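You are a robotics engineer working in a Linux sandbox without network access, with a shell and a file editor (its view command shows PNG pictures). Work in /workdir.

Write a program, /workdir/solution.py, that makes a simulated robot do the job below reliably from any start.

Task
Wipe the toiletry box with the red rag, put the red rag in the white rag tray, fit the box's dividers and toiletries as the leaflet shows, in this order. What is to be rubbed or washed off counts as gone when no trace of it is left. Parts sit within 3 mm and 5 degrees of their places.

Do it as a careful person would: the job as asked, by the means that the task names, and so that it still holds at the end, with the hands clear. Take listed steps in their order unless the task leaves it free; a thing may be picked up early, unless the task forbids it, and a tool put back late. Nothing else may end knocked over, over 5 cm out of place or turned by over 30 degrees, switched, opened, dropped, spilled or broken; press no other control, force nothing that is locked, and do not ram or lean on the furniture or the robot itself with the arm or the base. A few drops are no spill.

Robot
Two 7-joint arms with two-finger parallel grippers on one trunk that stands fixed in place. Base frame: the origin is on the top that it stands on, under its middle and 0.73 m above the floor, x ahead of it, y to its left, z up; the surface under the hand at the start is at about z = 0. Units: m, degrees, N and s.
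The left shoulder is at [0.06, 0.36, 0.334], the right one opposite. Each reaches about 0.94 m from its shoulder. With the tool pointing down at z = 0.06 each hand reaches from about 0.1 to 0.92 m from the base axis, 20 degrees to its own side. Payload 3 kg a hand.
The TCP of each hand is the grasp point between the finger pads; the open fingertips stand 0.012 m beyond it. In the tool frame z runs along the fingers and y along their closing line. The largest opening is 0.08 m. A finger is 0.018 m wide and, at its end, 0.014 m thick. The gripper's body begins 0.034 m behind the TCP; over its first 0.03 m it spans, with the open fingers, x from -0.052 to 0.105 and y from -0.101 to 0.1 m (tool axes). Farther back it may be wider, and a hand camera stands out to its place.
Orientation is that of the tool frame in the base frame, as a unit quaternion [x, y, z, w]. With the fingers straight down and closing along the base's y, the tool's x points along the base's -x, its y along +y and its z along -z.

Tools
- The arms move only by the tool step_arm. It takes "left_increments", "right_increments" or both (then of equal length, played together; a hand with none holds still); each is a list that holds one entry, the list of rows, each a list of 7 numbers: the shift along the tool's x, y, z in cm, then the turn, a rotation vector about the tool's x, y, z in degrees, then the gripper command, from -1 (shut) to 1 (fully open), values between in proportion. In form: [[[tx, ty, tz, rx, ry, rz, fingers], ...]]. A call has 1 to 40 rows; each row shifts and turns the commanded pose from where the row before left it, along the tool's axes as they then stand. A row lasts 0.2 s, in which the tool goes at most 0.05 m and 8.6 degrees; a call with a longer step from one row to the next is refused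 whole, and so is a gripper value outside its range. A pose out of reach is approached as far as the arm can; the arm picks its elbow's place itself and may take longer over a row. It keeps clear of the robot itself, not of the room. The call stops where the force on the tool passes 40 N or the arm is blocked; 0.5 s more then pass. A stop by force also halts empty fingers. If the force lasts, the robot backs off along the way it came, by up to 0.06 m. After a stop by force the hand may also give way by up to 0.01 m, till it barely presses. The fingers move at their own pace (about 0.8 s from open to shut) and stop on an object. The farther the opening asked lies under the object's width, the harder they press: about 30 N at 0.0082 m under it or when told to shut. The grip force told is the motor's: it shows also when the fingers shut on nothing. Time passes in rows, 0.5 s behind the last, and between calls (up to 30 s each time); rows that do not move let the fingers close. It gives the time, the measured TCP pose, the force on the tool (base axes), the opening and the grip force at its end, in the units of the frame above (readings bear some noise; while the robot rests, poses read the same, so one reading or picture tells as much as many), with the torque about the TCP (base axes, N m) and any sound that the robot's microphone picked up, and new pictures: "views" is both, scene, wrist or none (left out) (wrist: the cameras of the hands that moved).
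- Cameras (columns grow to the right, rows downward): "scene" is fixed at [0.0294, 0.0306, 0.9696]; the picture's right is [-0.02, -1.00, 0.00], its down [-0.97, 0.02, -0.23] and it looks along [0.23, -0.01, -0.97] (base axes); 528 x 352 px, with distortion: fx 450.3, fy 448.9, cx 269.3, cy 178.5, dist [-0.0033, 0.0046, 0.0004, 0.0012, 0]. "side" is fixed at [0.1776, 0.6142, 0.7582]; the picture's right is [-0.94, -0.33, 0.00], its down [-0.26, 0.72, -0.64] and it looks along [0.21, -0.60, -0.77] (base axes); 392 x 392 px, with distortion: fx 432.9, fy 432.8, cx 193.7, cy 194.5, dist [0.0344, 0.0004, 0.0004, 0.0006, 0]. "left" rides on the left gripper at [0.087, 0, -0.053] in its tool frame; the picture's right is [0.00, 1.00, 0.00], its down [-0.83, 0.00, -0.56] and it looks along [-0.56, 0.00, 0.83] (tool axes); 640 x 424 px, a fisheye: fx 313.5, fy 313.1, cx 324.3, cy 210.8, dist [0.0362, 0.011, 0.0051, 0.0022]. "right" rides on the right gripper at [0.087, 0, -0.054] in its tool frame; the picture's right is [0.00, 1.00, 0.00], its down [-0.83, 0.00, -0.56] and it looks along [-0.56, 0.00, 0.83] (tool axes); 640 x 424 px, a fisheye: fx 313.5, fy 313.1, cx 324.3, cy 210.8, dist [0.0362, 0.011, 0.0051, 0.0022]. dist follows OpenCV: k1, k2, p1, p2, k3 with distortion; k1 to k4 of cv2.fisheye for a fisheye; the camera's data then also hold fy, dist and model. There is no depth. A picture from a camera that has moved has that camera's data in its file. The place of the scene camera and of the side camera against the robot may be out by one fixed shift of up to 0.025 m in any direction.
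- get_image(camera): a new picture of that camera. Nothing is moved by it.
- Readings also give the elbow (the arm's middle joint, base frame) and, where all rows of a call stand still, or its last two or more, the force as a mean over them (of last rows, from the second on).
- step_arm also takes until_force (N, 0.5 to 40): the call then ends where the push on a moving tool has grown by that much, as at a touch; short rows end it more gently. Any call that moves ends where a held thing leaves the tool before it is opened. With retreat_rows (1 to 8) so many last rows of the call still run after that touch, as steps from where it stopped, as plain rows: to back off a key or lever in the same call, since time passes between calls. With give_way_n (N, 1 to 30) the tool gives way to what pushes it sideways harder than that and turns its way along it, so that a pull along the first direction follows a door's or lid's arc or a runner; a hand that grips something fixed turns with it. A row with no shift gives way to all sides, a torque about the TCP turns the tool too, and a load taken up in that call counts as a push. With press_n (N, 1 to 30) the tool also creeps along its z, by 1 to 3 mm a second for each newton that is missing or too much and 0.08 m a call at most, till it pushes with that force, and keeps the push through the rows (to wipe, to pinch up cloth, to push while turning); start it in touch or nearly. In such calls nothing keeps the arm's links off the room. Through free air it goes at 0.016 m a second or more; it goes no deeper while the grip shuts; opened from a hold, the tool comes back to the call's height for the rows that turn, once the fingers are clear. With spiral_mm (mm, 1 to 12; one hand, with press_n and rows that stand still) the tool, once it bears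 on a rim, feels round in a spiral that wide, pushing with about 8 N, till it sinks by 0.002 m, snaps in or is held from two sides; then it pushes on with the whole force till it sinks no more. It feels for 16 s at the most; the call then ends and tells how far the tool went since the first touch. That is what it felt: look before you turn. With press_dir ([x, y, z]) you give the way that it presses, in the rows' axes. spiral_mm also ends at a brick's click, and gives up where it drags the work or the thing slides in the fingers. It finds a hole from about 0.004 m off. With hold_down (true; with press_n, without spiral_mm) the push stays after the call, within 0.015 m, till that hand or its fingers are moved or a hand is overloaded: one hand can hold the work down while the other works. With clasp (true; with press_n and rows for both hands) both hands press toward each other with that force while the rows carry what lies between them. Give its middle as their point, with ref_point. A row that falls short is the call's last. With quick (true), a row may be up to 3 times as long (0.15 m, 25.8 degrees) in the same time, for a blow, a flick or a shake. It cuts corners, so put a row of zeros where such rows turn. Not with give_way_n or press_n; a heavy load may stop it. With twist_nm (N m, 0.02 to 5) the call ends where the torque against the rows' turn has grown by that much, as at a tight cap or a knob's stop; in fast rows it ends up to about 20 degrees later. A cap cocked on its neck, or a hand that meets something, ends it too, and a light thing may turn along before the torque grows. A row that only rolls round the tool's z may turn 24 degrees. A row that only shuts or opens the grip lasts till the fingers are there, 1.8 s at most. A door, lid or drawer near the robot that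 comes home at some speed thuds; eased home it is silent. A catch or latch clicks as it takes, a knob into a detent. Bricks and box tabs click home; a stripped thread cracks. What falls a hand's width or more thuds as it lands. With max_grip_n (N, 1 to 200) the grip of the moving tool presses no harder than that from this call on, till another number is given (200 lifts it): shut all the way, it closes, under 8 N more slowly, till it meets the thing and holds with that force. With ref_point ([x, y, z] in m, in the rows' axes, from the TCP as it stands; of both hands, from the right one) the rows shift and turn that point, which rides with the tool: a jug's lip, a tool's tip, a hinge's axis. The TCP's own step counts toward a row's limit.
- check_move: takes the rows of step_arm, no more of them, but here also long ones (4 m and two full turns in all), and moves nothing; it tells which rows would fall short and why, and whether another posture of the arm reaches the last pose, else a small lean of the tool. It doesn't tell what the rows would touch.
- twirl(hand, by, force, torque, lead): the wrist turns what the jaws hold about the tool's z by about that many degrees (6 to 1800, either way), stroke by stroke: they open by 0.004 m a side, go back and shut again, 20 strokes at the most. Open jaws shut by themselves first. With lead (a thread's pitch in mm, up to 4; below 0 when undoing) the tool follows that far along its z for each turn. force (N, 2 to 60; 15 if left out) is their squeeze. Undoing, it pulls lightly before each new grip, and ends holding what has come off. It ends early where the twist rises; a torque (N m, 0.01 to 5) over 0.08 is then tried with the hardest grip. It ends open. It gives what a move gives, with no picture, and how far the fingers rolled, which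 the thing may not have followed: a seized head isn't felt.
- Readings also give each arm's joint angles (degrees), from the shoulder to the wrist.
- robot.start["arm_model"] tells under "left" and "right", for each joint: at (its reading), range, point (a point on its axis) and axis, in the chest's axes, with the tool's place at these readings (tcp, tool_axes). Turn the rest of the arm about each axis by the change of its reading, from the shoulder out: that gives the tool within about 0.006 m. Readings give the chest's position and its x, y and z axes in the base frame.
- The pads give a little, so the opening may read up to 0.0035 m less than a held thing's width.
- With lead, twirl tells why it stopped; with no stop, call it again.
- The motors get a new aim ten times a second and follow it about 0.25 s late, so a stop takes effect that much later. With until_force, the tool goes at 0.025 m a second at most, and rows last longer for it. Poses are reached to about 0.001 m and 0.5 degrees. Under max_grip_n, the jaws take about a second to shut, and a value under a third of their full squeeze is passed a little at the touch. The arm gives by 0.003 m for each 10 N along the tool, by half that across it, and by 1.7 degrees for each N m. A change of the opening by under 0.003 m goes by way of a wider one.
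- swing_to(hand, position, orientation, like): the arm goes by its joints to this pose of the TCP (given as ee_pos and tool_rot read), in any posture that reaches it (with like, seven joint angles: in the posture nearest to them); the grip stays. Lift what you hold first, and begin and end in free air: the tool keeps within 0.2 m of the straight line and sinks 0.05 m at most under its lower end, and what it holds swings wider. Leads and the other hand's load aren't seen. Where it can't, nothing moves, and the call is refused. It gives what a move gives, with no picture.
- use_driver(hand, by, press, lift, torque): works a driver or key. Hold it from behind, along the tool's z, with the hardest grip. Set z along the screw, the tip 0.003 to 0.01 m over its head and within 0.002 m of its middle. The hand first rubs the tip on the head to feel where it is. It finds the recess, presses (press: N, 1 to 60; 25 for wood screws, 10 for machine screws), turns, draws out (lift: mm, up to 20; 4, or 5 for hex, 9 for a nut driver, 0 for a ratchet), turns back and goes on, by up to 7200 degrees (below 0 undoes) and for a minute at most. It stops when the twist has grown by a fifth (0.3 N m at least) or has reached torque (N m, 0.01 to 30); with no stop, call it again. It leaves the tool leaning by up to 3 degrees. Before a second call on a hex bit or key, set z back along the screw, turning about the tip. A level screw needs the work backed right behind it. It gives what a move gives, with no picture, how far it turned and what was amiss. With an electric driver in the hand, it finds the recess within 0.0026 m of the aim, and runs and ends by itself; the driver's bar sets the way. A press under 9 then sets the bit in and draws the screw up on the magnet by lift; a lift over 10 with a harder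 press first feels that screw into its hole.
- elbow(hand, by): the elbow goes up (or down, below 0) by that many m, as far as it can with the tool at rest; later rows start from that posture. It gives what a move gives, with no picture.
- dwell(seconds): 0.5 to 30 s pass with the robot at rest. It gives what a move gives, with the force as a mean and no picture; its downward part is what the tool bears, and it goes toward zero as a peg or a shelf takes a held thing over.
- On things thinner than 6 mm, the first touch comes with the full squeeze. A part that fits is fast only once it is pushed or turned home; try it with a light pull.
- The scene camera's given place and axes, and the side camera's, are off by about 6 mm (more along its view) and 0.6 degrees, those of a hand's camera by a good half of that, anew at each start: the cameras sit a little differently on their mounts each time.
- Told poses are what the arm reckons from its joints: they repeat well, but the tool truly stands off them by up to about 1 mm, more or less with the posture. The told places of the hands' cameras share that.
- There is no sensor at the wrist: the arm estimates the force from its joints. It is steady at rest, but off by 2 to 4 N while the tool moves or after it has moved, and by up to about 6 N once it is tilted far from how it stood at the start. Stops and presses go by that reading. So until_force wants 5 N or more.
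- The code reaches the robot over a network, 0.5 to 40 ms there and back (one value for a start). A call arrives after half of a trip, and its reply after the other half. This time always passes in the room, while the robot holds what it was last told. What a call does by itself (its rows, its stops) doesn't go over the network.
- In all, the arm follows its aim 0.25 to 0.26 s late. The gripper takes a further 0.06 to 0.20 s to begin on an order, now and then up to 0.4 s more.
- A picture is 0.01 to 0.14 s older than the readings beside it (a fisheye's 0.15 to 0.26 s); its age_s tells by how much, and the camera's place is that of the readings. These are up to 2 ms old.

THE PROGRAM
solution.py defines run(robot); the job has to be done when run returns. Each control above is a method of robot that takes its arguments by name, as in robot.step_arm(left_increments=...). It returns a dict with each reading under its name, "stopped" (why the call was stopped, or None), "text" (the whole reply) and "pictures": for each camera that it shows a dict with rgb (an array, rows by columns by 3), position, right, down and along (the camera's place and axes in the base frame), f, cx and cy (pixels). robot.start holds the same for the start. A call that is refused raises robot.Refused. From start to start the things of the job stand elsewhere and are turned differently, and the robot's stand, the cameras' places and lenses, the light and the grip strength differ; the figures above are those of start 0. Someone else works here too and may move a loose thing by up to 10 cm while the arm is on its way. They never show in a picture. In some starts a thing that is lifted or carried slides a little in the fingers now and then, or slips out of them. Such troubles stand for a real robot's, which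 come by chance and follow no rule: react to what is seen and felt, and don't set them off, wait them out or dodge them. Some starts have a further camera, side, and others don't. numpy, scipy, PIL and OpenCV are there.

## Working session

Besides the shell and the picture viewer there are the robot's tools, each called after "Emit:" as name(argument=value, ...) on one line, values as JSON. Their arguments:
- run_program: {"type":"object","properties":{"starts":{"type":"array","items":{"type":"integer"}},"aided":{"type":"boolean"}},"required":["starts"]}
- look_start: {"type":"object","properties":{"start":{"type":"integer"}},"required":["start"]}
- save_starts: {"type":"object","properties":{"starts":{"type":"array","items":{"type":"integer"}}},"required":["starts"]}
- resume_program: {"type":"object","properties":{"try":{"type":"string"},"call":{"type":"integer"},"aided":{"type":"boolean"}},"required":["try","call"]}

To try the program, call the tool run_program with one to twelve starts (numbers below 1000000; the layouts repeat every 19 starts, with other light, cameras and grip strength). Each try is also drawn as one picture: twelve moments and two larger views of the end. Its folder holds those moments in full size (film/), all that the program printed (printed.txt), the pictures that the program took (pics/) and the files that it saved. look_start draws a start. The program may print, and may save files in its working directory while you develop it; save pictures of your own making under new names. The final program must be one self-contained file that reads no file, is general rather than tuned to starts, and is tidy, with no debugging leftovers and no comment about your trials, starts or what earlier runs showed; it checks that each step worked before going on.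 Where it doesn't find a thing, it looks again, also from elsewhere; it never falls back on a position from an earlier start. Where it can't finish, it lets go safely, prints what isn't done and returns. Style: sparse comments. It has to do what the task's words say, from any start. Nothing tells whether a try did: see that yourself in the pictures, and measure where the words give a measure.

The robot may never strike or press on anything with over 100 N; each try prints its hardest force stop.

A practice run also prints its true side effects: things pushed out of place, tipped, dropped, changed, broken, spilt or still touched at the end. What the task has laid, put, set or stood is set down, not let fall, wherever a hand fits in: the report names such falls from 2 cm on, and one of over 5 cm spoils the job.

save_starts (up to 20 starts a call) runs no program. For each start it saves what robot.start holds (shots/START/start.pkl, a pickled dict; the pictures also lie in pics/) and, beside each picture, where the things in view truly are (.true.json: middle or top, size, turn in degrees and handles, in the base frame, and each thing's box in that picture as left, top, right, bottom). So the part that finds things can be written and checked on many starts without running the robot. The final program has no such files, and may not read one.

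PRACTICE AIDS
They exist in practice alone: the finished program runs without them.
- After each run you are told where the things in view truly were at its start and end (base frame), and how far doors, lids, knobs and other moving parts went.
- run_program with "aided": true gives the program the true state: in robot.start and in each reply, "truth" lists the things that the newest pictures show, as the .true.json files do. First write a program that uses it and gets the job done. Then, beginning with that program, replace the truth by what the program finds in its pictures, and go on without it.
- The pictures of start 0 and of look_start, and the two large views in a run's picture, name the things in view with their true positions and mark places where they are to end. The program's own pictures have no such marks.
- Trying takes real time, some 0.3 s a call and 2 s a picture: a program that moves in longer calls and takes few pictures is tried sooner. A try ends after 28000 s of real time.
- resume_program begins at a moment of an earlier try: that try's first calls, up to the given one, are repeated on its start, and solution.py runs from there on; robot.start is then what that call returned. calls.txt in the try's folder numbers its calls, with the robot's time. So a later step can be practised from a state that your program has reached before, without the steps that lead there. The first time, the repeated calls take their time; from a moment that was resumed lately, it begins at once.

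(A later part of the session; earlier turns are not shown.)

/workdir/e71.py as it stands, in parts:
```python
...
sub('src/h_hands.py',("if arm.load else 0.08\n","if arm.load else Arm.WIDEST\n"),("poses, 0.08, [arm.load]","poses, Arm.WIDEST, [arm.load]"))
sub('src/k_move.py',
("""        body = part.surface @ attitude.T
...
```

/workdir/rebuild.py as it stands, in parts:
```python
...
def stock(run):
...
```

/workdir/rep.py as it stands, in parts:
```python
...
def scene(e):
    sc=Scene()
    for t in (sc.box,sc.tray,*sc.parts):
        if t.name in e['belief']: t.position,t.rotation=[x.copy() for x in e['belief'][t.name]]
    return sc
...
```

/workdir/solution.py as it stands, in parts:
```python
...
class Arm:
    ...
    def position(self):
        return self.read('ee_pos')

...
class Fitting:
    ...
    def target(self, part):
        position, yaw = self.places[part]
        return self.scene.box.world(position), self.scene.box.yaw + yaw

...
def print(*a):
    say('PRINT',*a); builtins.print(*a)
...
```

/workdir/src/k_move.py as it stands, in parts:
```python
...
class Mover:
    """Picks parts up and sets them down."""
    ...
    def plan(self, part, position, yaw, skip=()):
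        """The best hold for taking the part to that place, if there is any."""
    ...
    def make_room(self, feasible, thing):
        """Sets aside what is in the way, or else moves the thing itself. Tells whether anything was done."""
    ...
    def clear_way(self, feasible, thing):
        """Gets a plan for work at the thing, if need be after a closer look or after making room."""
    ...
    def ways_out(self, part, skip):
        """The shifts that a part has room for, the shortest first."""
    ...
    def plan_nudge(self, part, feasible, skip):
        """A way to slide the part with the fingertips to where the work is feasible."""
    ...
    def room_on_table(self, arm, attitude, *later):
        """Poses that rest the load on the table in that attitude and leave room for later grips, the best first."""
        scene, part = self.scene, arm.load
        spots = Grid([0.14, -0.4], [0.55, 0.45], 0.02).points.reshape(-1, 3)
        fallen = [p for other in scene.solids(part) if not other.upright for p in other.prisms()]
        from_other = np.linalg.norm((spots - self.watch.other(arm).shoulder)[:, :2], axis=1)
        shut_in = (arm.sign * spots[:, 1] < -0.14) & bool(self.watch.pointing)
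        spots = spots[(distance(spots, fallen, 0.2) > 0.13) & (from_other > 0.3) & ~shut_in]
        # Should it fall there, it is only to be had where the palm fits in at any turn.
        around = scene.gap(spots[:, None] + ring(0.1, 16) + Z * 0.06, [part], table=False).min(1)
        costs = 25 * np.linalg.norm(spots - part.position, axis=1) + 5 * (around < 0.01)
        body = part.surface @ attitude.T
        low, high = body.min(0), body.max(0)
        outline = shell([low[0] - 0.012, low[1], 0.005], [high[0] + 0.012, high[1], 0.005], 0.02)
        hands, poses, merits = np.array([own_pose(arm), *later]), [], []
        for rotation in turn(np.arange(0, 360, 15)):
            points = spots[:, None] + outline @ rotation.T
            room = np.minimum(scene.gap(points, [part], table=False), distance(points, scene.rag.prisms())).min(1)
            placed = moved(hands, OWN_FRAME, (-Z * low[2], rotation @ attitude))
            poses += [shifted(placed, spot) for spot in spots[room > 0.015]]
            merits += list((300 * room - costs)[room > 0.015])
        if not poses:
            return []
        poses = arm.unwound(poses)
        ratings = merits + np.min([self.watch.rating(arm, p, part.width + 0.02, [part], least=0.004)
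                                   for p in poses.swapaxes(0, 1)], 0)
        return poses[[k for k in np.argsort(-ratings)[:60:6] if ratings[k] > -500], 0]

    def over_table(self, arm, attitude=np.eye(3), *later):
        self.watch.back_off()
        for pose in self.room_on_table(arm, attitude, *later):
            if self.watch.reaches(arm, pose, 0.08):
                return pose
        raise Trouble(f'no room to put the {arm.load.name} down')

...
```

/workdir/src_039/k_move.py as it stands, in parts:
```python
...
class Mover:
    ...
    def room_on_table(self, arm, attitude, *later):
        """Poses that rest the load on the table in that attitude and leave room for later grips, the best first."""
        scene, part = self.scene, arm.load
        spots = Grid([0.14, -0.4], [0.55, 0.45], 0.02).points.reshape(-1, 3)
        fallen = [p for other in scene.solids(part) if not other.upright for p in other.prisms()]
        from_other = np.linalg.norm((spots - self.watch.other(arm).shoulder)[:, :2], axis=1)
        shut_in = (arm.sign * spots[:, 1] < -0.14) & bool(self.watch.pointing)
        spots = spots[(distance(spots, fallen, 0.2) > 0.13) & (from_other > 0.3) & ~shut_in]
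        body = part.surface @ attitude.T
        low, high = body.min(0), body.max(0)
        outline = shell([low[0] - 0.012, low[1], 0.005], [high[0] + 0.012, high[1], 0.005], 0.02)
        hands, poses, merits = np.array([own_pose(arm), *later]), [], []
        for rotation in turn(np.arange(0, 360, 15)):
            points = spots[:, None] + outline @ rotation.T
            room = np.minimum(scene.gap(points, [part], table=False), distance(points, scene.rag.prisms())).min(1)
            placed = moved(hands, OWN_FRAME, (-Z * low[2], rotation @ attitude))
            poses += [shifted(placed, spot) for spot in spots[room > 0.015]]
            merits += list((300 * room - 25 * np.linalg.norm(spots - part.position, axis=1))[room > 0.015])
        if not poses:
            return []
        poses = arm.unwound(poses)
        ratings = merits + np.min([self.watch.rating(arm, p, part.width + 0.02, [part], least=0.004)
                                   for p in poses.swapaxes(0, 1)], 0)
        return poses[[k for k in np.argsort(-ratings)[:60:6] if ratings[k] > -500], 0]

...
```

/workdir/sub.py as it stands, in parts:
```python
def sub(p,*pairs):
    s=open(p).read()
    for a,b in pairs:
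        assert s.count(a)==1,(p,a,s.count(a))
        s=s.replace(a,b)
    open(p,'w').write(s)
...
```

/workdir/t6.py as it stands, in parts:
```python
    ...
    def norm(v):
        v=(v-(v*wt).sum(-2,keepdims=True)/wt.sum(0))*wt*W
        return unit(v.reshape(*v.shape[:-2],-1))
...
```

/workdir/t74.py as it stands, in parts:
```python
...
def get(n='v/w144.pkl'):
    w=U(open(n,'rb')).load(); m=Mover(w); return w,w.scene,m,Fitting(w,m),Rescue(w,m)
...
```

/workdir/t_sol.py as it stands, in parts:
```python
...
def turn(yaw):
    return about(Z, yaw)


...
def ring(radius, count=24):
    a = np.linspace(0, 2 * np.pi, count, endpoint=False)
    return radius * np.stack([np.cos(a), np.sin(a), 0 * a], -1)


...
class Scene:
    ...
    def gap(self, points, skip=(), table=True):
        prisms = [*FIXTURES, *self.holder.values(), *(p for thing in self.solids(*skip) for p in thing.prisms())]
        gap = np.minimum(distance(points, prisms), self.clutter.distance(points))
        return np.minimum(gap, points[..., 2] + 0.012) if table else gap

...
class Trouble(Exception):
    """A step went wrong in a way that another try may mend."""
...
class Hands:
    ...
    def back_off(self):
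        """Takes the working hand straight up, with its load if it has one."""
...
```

Emit:
resume_program(try="040_start144", call=281, aided=false)

```text
start 144: the program ran to its end; ended at 887 s after 177 calls; force stops 0; side effects: none; picture: runs/043_start144/film.png
truly, at the start (base frame, m): red rag middle [0.305, 0.262, 0.017], its own corners [[0.24, 0.318, 0.001], [0.245, 0.27, 0.001], [0.365, 0.178, 0.001], [0.358, 0.334, 0.016]], 43% lying open; toiletry box middle [0.319, 0.033, 0.04], turned -82.0 degrees; white rag tray top [0.435, 0.265, 0.004], turned -90.0 degrees; short divider middle [0.29, -0.147, 0.03], turned -9.0 degrees; short divider middle [0.284, -0.187, 0.03], turned -9.0 degrees; long divider middle [0.277, -0.226, 0.03], turned -9.0 degrees; toner bottle middle [0.357, -0.315, 0.069], turned -44.0 degrees; lotion bottle middle [0.11, -0.234, 0.055], turned -32.0 degrees; balm pot middle [0.447, -0.221, 0.034], turned 109.0 degrees; ring peg middle [0.435, -0.37, 0.028], turned -90.0 degrees; ring peg middle [0.435, -0.41, 0.028], turned -90.0 degrees; ring peg middle [0.435, -0.45, 0.028], turned -90.0 degrees; tall side middle [0.29, -0.38, 0.081], turned 0.0 degrees; white rag tray middle [0.435, 0.265, 0.013], turned -90.0 degrees; tall side middle [0.29, -0.42, 0.081], turned 0.0 degrees; wedge key middle [0.436, -0.486, 0.024], turned 0.0 degrees
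truly, at the end (base frame, m): red rag middle [0.438, 0.274, 0.024], its own corners [[0.441, 0.306, 0.005], [0.412, 0.329, 0.01], [0.435, 0.21, 0.005], [0.455, 0.248, 0.005]], 20% lying open; toiletry box middle [0.321, 0.03, 0.04], turned -82.0 degrees; white rag tray top [0.435, 0.265, 0.004], turned -90.0 degrees; short divider middle [0.326, -0.004, 0.028], turned -172.0 degrees; short divider middle [0.316, 0.064, 0.028], turned 8.0 degrees; long divider middle [0.321, 0.03, 0.028], turned 98.0 degrees; toner bottle middle [0.357, -0.315, 0.069], turned -44.0 degrees; lotion bottle middle [0.11, -0.234, 0.055], turned -32.0 degrees; balm pot middle [0.403, -0.28, 0.023], turned -125.0 degrees; divider holder middle [0.284, -0.187, 0.01], turned -9.0 degrees; ring peg middle [0.435, -0.37, 0.028], turned -90.0 degrees; ring peg middle [0.435, -0.41, 0.028], turned -90.0 degrees; tall side middle [0.29, -0.38, 0.081], turned 0.0 degrees; tall side middle [0.29, -0.42, 0.081], turned 0.0 degrees; ring peg middle [0.435, -0.45, 0.028], turned -90.0 degrees; toiletry leaflet middle [0.624, 0.008, 0.133], turned -90.0 degrees
AttributeError("'NoneType' object has no attribute 'position'")
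clock 872, 32 pictures
```

```bash
cd /workdir; cp solution_clean_039.py solution.py; cut -c1-190 runs/043_start144/trace.txt | grep -v "confirm\|locate " | tail -n +9
```

```text
t602 snap 5 look_at<ready right [300.3  66.2 227.9] [121.2  34.    0. ] w79.9 
t607 snap 6 look_at<ready right [363.1  23.4 227.1] [-8.8 34.   0. ] w79.9 
calib [np.float64(0.8754578754578755), np.float64(0.8645833333333334), np.float64(0.8589743589743589), np.float64(0.8641114982578397), np.float64(0.8251748251748252), np.float64(0.8390410958
     park  ->  right [-25.7 -26.1  -9.6 138.5  -6.5  82.2  -7.3]
t617 snap 7 look_at<view left [447.4 114.9 207.8] [-32.4  34.    0. ] w79.9 
t620 snap 8 look_at<view left [487.   -6.7 207.4] [-62.4  34.    0. ] w79.9 
t622 snap 9 look_at<view left [528.5 134.2 282.5] [-32.4  10.    0. ] w79.9 
     locate_fallen balm pot   -> False - at [470. 100.  34.]
     examine balm pot  -> False 
     park  ->  left [-20.8 -27.2  -0.8 139.4  -3.7  82.5 -10.4]
t632 snap 10 survey<search right [ 403.3 -220.4  357.4] [ 0. 34.  0.] w79.9 
t635 snap 11 survey<search right [341.5  19.7 327. ] [ 0. 34.  0.] w79.9 
     park  ->  right [-22.9 -26.5 -12.1 138.1  -7.6  83.   -6.1]
t642 snap 12 survey<search left [401.6 360.  356.8] [ 0. 34.  0.] w79.9 
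t649 snap 13 look_at<view left [451.2 136.6 208.1] [-29.8  34.    0. ] w79.9 
t651 snap 14 look_at<view left [496.6  16.  206.8] [-59.8  34.    0. ] w79.9 
t654 snap 15 look_at<view left [532.1 160.8 282.2] [-29.8  10.    0. ] w79.9 
     locate_fallen balm pot   -> True - at [494. 131.  23.]
     examine balm pot  -> True 
t662 snap 16 look_at<look_around left [575.2 122.6 237.5] [-134.8   34.     0. ] w79.9 
t664 snap 17 look_at<look_around left [446.9 113.1 237.4] [-134.8   34.     0. ] w79.9 
t666 snap 18 look_at<look_around left [366.3 123.2 236.8] [-134.8   34.     0. ] w79.9 
     look_around balm pot ->  
     park  ->  left [-25.7 -27.2   3.2 139.6  -1.8  82.2 -12.5]
t690   play right 2 {'until_force': 8} [484.9 117.7  67.1] F [0.8 0.5 1.6] w14.0 
t692   play right 8 {'until_force': 5} [485.2 117.9  57.6] F [ 1.  -0.2  2.5] w14.0 stopped in row 7 (right hand): the force on the tool changed by as much as was asked; the 
t695   play right 10 {'until_force': 14, 'press_n': 5} [464.4  84.2  57.5] F [3.3 1.4 2.8] w14.1 
     park  ->  right [-26.4 -26.4  -8.9 138.3  -6.2  82.5  -7.4]
t707 snap 19 look_at<view left [448.4 112.2 206.9] [-32.5  34.    0. ] w79.9 
t709 snap 20 look_at<view left [489.1  -9.3 207.8] [-62.5  34.    0. ] w79.9 
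t712 snap 21 look_at<view left [530.6 132.6 232.6] [-32.5  10.    0. ] w79.9 
     locate_fallen balm pot   -> True - at [474.  97.  23.]
     examine balm pot  -> True 
     nudge balm pot     -> True 
t725   play left 2 {'until_force': 8} [464.9  83.9  66.4] F [-0.9 -0.5 -1.6] w14.4 
t727   play left 8 {'until_force': 5} [466.4  84.   56.8] F [-0.5 -1.1 -0.4] w14.4 stopped in row 7 (left hand): the force on the tool changed by as much as was asked; the c
t741   play left 65 {'until_force': 14, 'press_n': 5} [ 452.2 -177.6   56.2] F [-1.3  0.9  5.6] w14.6 
     park  ->  left [-28.5 -26.8   5.7 139.7  -0.8  81.8 -13.6]
t752 snap 22 look_at<view right [ 436.2 -173.9  206.8] [26.2 34.   0. ] w79.9 
t754 snap 23 look_at<view right [ 515.7 -203.9  232.8] [26.2 10.   0. ] w79.9 
t757 snap 24 look_at<view right [488.8 -57.1 207.9] [56.2 34.   0. ] w79.9 
     locate_fallen balm pot   -> True - at [ 457. -159.   24.]
     examine balm pot  -> True 
     nudge balm pot     -> True 
     park  ->  right [-26.2 -25.9  -9.4 138.6  -6.2  82.1  -7.3]
t770 snap 25 look_at<view left [ 477.5 -165.4  217.2] [-18.6  22.    0. ] w79.9 
     grasp balm pot left [ 456. -160.   22.] [-19.  18.  -1.] grip [ 0.  0. 34.] [ 0.  0. 90.] w 0.068
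t775   play left 1 {'until_force': 12} [ 457. -160.   22.] F [ 0.7 -0.8 -2.2] w79.9 
     width 68.3 F [ 1.2 -0.5 -2.6]
t795   play left 2 {'until_force': 8} [171.  -32.9  36.3] F [ 0.8 -1.2 -0.8] w68.2 stopped in row 2 (left hand): the force on the tool changed by as much as was asked; the c
t796   play left 1 {'until_force': 8} [171.  -33.   36.3] F [ 0.8 -1.1 -3. ] w68.2 stopped in row 1 (left hand): the force on the tool changed by as much as was asked; the c
t797   play left 10 {'until_force': 6} [171.1 -33.1  36.1] F [ 1.4 -0.4 -0.8] w68.2 stopped in row 3 (left hand): the force on the tool changed by as much as was asked; the c
     lay_out  ->  
     park  ->  left [-21.2 -27.2  -0.2 139.4  -3.5  82.2 -10.6]
t816 snap 26 look_at<view left [173.2 -76.3 210.1] [-90.3  34.    0. ] w79.9 
   check left [  0.17  -0.08   0.21 -90.33  34.     0.  ] [   0.16   -0.06    0.02 -105.45   42.18   -0.59] left hand would fall short: row 3, 4, 5 (row 3: the arm would meet the other arm; 
   check left [  0.17  -0.08   0.21 -90.33  34.     0.  ] [   0.16   -0.06    0.02 -105.45   42.18   -0.59] left hand would fall short: row 3, 4, 5 (row 3: the arm would meet the other arm; 
   check left [  0.17  -0.08   0.21 -90.33  34.     0.  ] [   0.16   -0.06    0.02 -105.45   42.18   -0.59] left hand would fall short: row 3, 4, 5, 6 (row 3: the arm would meet the other ar
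   check left [  0.17  -0.08   0.21 -90.33  34.     0.  ] [   0.16   -0.06    0.02 -105.45   42.18   -0.59] left hand would fall short: row 6, 7, 8 (row 6: the arm would meet the other arm; 
   check left [  0.17  -0.08   0.21 -90.33  34.     0.  ] [   0.16   -0.06    0.02 -105.45   42.18   -0.59] left hand would fall short: row 6, 7, 8 (row 6: the arm would meet the other arm; 
   check left [  0.17  -0.08   0.21 -90.33  34.     0.  ] [   0.16   -0.06    0.02 -105.45   42.18   -0.59] left hand would fall short: row 6, 7, 8, 9 (row 6: the arm would meet the other ar
   check left [  0.17  -0.08   0.21 -90.33  34.     0.  ] [   0.16   -0.06    0.02 -105.45   42.18   -0.59] left hand would fall short: row 7, 8, 9 (row 7: the arm would meet the other arm; 
   check left [  0.17  -0.08   0.21 -90.33  34.     0.  ] [   0.16   -0.06    0.02 -105.45   42.18   -0.59] left hand would fall short: row 7, 8, 9 (row 7: the arm would meet the other arm; 
   check left [  0.17  -0.08   0.21 -90.33  34.     0.  ] [   0.16   -0.06    0.02 -105.45   42.18   -0.59] left hand would fall short: row 7, 8, 9, 10 (row 7: the arm would meet the other a
     park  ->  left [-22.  -26.9  -0.3 139.8  -3.   81.9 -11.5]
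t829 snap 27 look_at<view right [168.6 -32.9 232. ] [164.9  10.    0. ] w79.9 
     grasp balm pot right [166. -32.  20.] [165.  15.  -0.] grip [ 0.  0. 34.] [ 0.  0. 90.] w 0.068
t835   play right 1 {'until_force': 12} [165.5 -32.7  20.4] F [2.  0.  0.7] w79.9 
     width 67.9 F [2.1 0.2 1.3]
t852   play right 2 {'until_force': 8} [ 456.1 -216.2   28.7] F [1.3 1.3 0.6] w67.9 
t854   play right 6 {'until_force': 6} [ 456.5 -215.5   20.8] F [0.7 0.4 1.8] w67.9 stopped in row 6 (right hand): the force on the tool changed by as much as was asked; the 
     lay_out  ->  
t861 snap 28 look_at<view right [ 426.2 -186.3  206.8] [134.9  34.    0. ] w79.9 
t866 snap 29 look_at<view right [ 449.3 -237.1  206.9] [31. 34.  0.] w79.9 
t868 snap 30 look_at<view right [ 526.2 -289.   232.6] [ 1. 10.  0.] w79.9 
t872 snap 31 look_at<view right [ 508.4 -131.   207.9] [76. 34.  0.] w79.9 
     locate_fallen balm pot   -> True - at [ 450. -221.   24.]
     examine balm pot  -> True 
     grasp balm pot right [ 431. -203.   23.] [138.  43.   4.] grip [ 0.  0. 60.] [  0. -48.   0.] w 0.046
t882   play right 1 {'until_force': 12} [ 430.7 -202.2   23. ] F [ 2.1 -0.6  1.9] w64.0 
     width 44.7 F [ 1.9 -0.5  2.3]
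t887   play right 11 {} [ 431.1 -202.8  128.5] F [ 0.4 -1.   1.6] w0.0 stopped in row 8 (right hand): the held thing left the tool; the commanded pose is now the
Traceback (most recent call last):
  File "solution.py", line 2675, in run
    try: _run(robot)
         ~~~~^^^^^^^
  File "solution.py", line 2601, in run
    job.do()
    ~~~~~~^^
  File "solution.py", line 2569, in do
    self.attempt(self.steps[0][1])
    ~~~~~~~~~~~~^^^^^^^^^^^^^^^^^^
  File "solution.py", line 2560, in attempt
    self.rescue.tidy()
    ~~~~~~~~~~~~~~~~^^
  File "solution.py", line 2539, in tidy
    self.stand_up(part)
    ~~~~~~~~~~~~~^^^^^^
  File "solution.py", line 2526, in stand_up
    return self.mover.put_away(arm)
           ~~~~~~~~~~~~~~~~~~~^^^^^
  File "solution.py", line 2653, in g
    r=f(self,*a,**k); say('    ',name,*[getattr(x,'name','') for x in a],'->',r if isinstance(r,(bool,float,np.bool_,np.floating)) else '',after(self,*a) if after else ''); return r
  File "solution.py", line 2215, in put_away
    watch, part, pose = self.watch, arm.load, self.over_table(arm)
                                              ~~~~~~~~~~~~~~~^^^^^
  File "solution.py", line 2201, in over_table
    for pose in self.room_on_table(arm, attitude, *later):
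                ~~~~~~~~~~~~~~~~~~^^^^^^^^^^^^^^^^^^^^^^^
  File "solution.py", line 2181, in room_on_table
    costs = 25 * np.linalg.norm(spots - part.position, axis=1) + 5 * (around < 0.01)
                                        ^^^^^^^^^^^^^
AttributeError: 'NoneType' object has no attribute 'position'
```

View /workdir/runs/043_start144/film.png

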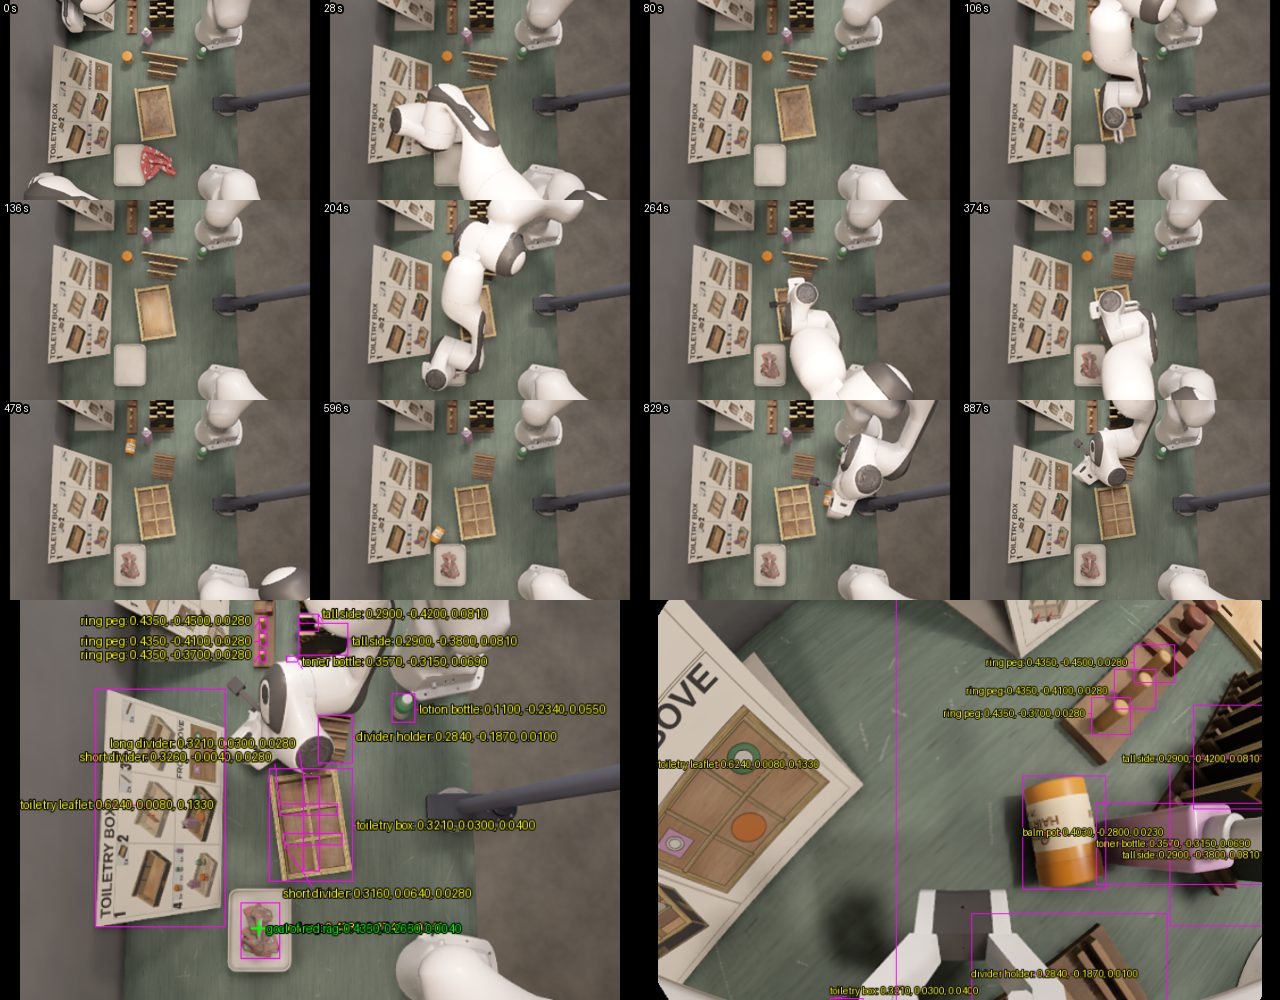

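```bash
cd /workdir && cat > e72.py <<'EOF'
from sub import *
sub('src/k_move.py',
("""        # Should it fall there, it is only to be had where the palm fits in at any turn.
        around = scene.gap(spots[:, None] + ring(0.1, 16) + Z * 0.06, [part], table=False).min(1)
        costs = 25 * np.linalg.norm(spots - part.position, axis=1) + 5 * (around < 0.01)
""",""),
("list((300 * room - costs)[room > 0.015])","list((300 * room - 25 * np.linalg.norm(spots - part.position, axis=1))[room > 0.015])"),
("""        self.watch.back_off()
        for pose in self.room_on_table""","""        self.watch.back_off()
        if not arm.load:
            raise Trouble(f'the {self.watch.dropped.name} slipped out')
        for pose in self.room_on_table"""))
EOF
PYTHONPATH=. python e72.py; grep -n "back_off\|suppress\|except " src/*.py; diff -r src_039 src | grep '^[<>]' | cut -c1-140; awk '/def stow/,0' src/j_wipe.py; awk '/def take_rag|def pinch|def grab/,/^$/' src/j_wipe.py
```

```text
src/a_head.py:7:from contextlib import suppress
src/b_arm.py:104:        except self.robot.Refused:
src/b_arm.py:144:        except self.robot.Refused:
src/h_hands.py:155:    def back_off(self):
src/h_hands.py:161:            with suppress(Trouble):
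src/h_hands.py:172:            with suppress(Trouble):
src/k_move.py:163:            watch.back_off()
src/k_move.py:296:        self.watch.back_off()
src/n_run.py:23:            except Trouble as trouble:
src/n_run.py:25:                self.watch.back_off()
src/n_run.py:36:        with suppress(Trouble, Failure):
src/n_run.py:51:            with suppress(Trouble):
src/n_run.py:53:        watch.back_off()
src/n_run.py:55:            with suppress(Trouble):
src/n_run.py:63:    except (Failure, robot.Refused) as reason:
src/n_run.py:65:    with suppress(robot.Refused):
>     WIDEST = 0.08
> 
<         self.opening, self.load, self.refused = 0.08, None, []
>         self.opening, self.load, self.refused = self.WIDEST, None, []
<         self.opening = float(np.clip(opening, 0, 0.08))
>         self.opening = float(np.clip(opening, 0, self.WIDEST))
>     def fallen_grips(self):
>         """It is short enough to be taken by its ends too."""
>         return self.odd_grips + [Grip(pose_at(self.middle, 0, 0, roll), self.height, -30) for roll in (-90, 90)]
> 
<         arm.opening = arm.opening if arm.load else 0.08
>         arm.opening = arm.opening if arm.load else Arm.WIDEST
<         ratings = self.rating(arm, poses, 0.08, [arm.load], rise=0)
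>         ratings = self.rating(arm, poses, Arm.WIDEST, [arm.load], rise=0)
>         # So much of the usual clearance is waived for taking a part that had no room otherwise.
>         self.waived = 0.0
<     def rate(self, arm, part, grips, place, spare, skip, least=0.003):
>     def rate(self, arm, part, grips, place, spare, skip, least):
<             openings = [width + spare] if part.upright else [width + spare, width]
>             openings = [min(width + spare, Arm.WIDEST), *([] if part.upright else [width])]
<             takes, take = self.rate(arm, part, part.grips, part.place, self.SPARE, skip)
>             takes, take = self.rate(arm, part, part.grips, part.place, self.SPARE, skip, 0.003 - self.waived)
<         return self.nudge(thing, *nudge) if nudge else any(map(self.set_aside, self.blockers(plan, thing)))
>         if not nudge and any(map(self.set_aside, self.blockers(plan, thing))):
>             return True
>         # Out of a corner it can take two nudges.
>         nudge = nudge or self.plan_nudge(thing, plan, ())
>         return bool(nudge) and self.nudge(thing, *nudge)
>         self.waived = min(self.waived + 0.001, 0.003)
<         for length, way in product((0.04, 0.08, 0.13, 0.19), ring(1, 12) @ turn(part.bearing).T):
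>         for length, way in product((0.04, 0.08, 0.13, 0.19, 0.26), ring(1, 12) @ turn(part.bearing).T):
<         hold.arm.opening = hold.grip.width + self.SPARE
>         hold.arm.opening = min(hold.grip.width + self.SPARE, Arm.WIDEST)
>         if not arm.load:
>             raise Trouble(f'the {self.watch.dropped.name} slipped out')
<             poses, ratings = self.mover.rate(arm, part, grips, part.place, Mover.SPARE, skip, 0.001)
>             poses, ratings = self.mover.rate(arm, part, grips, part.place, Mover.SPARE, skip,
>                                              0.001 - self.mover.waived / 2)
>         self.mover.waived = 0.0
    def stow(self):
        watch, scene = self.watch, self.scene
        arm = watch.holder()
        if not arm:
            arm = max(watch.arms, key=lambda a: min(self.pinch_pose(a)[1], self.laying_pose(a)[1]))
            self.take_rag(arm)
        watch.find(watch.other(arm), scene.tray)
        pose, rating = self.laying_pose(arm)
        if rating < -500:
            raise Trouble('the rag tray is out of reach')
        watch.go(arm, at_height(pose, 0.14))
        watch.lower(arm, at_height(pose, 0.03))
        arm.load = None
        arm.set_fingers(0.04)
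        watch.run(arm, at_height(arm.pose, 0.15), step=0.02)
        if not self.is_stowed(arm):
            raise Trouble('the rag is not wholly in its tray')
    def pinch_pose(self, arm):
        rag = self.scene.rag
        merits = rag.depth - 0.6 * np.linalg.norm(rag.cells - rag.position, axis=1)
        for _ in range(8):
            point = rag.cells[merits.argmax()]
            poses = np.array([pose_at(point + Z * 0.023, yaw, pitch)
                              for yaw in range(0, 360, 15) for pitch in (0, 12, 22, 32)])
            pose, rating = self.best(arm, poses, 0.15 * abs(poses[:, 4] - 12), self.OPENING)
            if rating > -500:
                break
            merits[np.linalg.norm(rag.cells - point, axis=1) < 0.013] = -1
        return pose, rating - 200 * np.linalg.norm(point - rag.position)

    def take_rag(self, arm):
        watch, rag = self.watch, self.scene.rag
        watch.find(arm, rag, self.pinch_pose(arm)[0][3])
        pose, rating = self.pinch_pose(arm)
        if rating < -500:
            raise Trouble('the rag is out of reach')
        arm.opening = self.OPENING
        watch.go(arm, at_height(pose, 0.045))
        watch.run(arm, at_height(arm.pose, 0.004), until_force=6)
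        arm.opening = 0.0
        for _ in range(2):
            if not arm.rest(7, press_n=4, press_dir=arm.downward):
                break
        watch.run(arm, at_height(arm.pose, 0.17), step=0.02, rest=1)
        if arm.width < 0.0012:
            raise Trouble('the fingers did not get the rag')
        arm.load = rag
```

```bash
cd /workdir && cat > e73.py <<'EOF'
from sub import *
sub('src/k_move.py',
("""        # Out of a corner it can take two nudges.
        nudge = nudge or self.plan_nudge(thing, plan, ())
""","""        # Out of a corner it can take two nudges.
        if not nudge and len(list(self.ways_out(thing, ()))) < 24:
            nudge = self.plan_nudge(thing, plan, ())
"""))
EOF
PYTHONPATH=. python e73.py; cat > t77.py <<'EOF'
from t74 import *
w,sc,m,f,r=get(); b=sc.toiletries[0]
m.nudge=lambda *a:(print('nudge',a[2].round(3),a[3]),True)[1]
print(m.make_room(partial(r.plan,b),b))
w,N=stock('040_start140'); sc=w.scene; m=Mover(w); f=Fitting(w,m); p=sc.shorts[1]; w.look_around=lambda t:None
sc.box.position[2]=.003; m.set_aside=lambda t:False
for k in range(4):
    try: h=m.clear_way(lambda skip:m.plan(p,*f.target(p),skip),p); print(k,'hold',h.arm.side,h.pose.round(3)); break
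    except Trouble as t: print(k,t)
EOF
python t77.py | grep -v "^   "; cat src/*.py > solution.py; python -c "import solution"; awk 'length>120' solution.py | wc -l; python -m pyflakes solution.py 2>&1 | head -3; rm -rf src_044; cp -r src src_044
```

```text
nudge [  0.485   0.117   0.059 -32.22    0.      0.   ] [-0.021 -0.034  0.   ]
True
[True, True, True, True, True, True, True, True, True]
0 no room for the hand at the second short divider
1 no room for the hand at the second short divider
2 hold left [ 0.25  -0.13   0.05   4.739  0.     0.   ]
0
python3.13: No module named pyflakes
```

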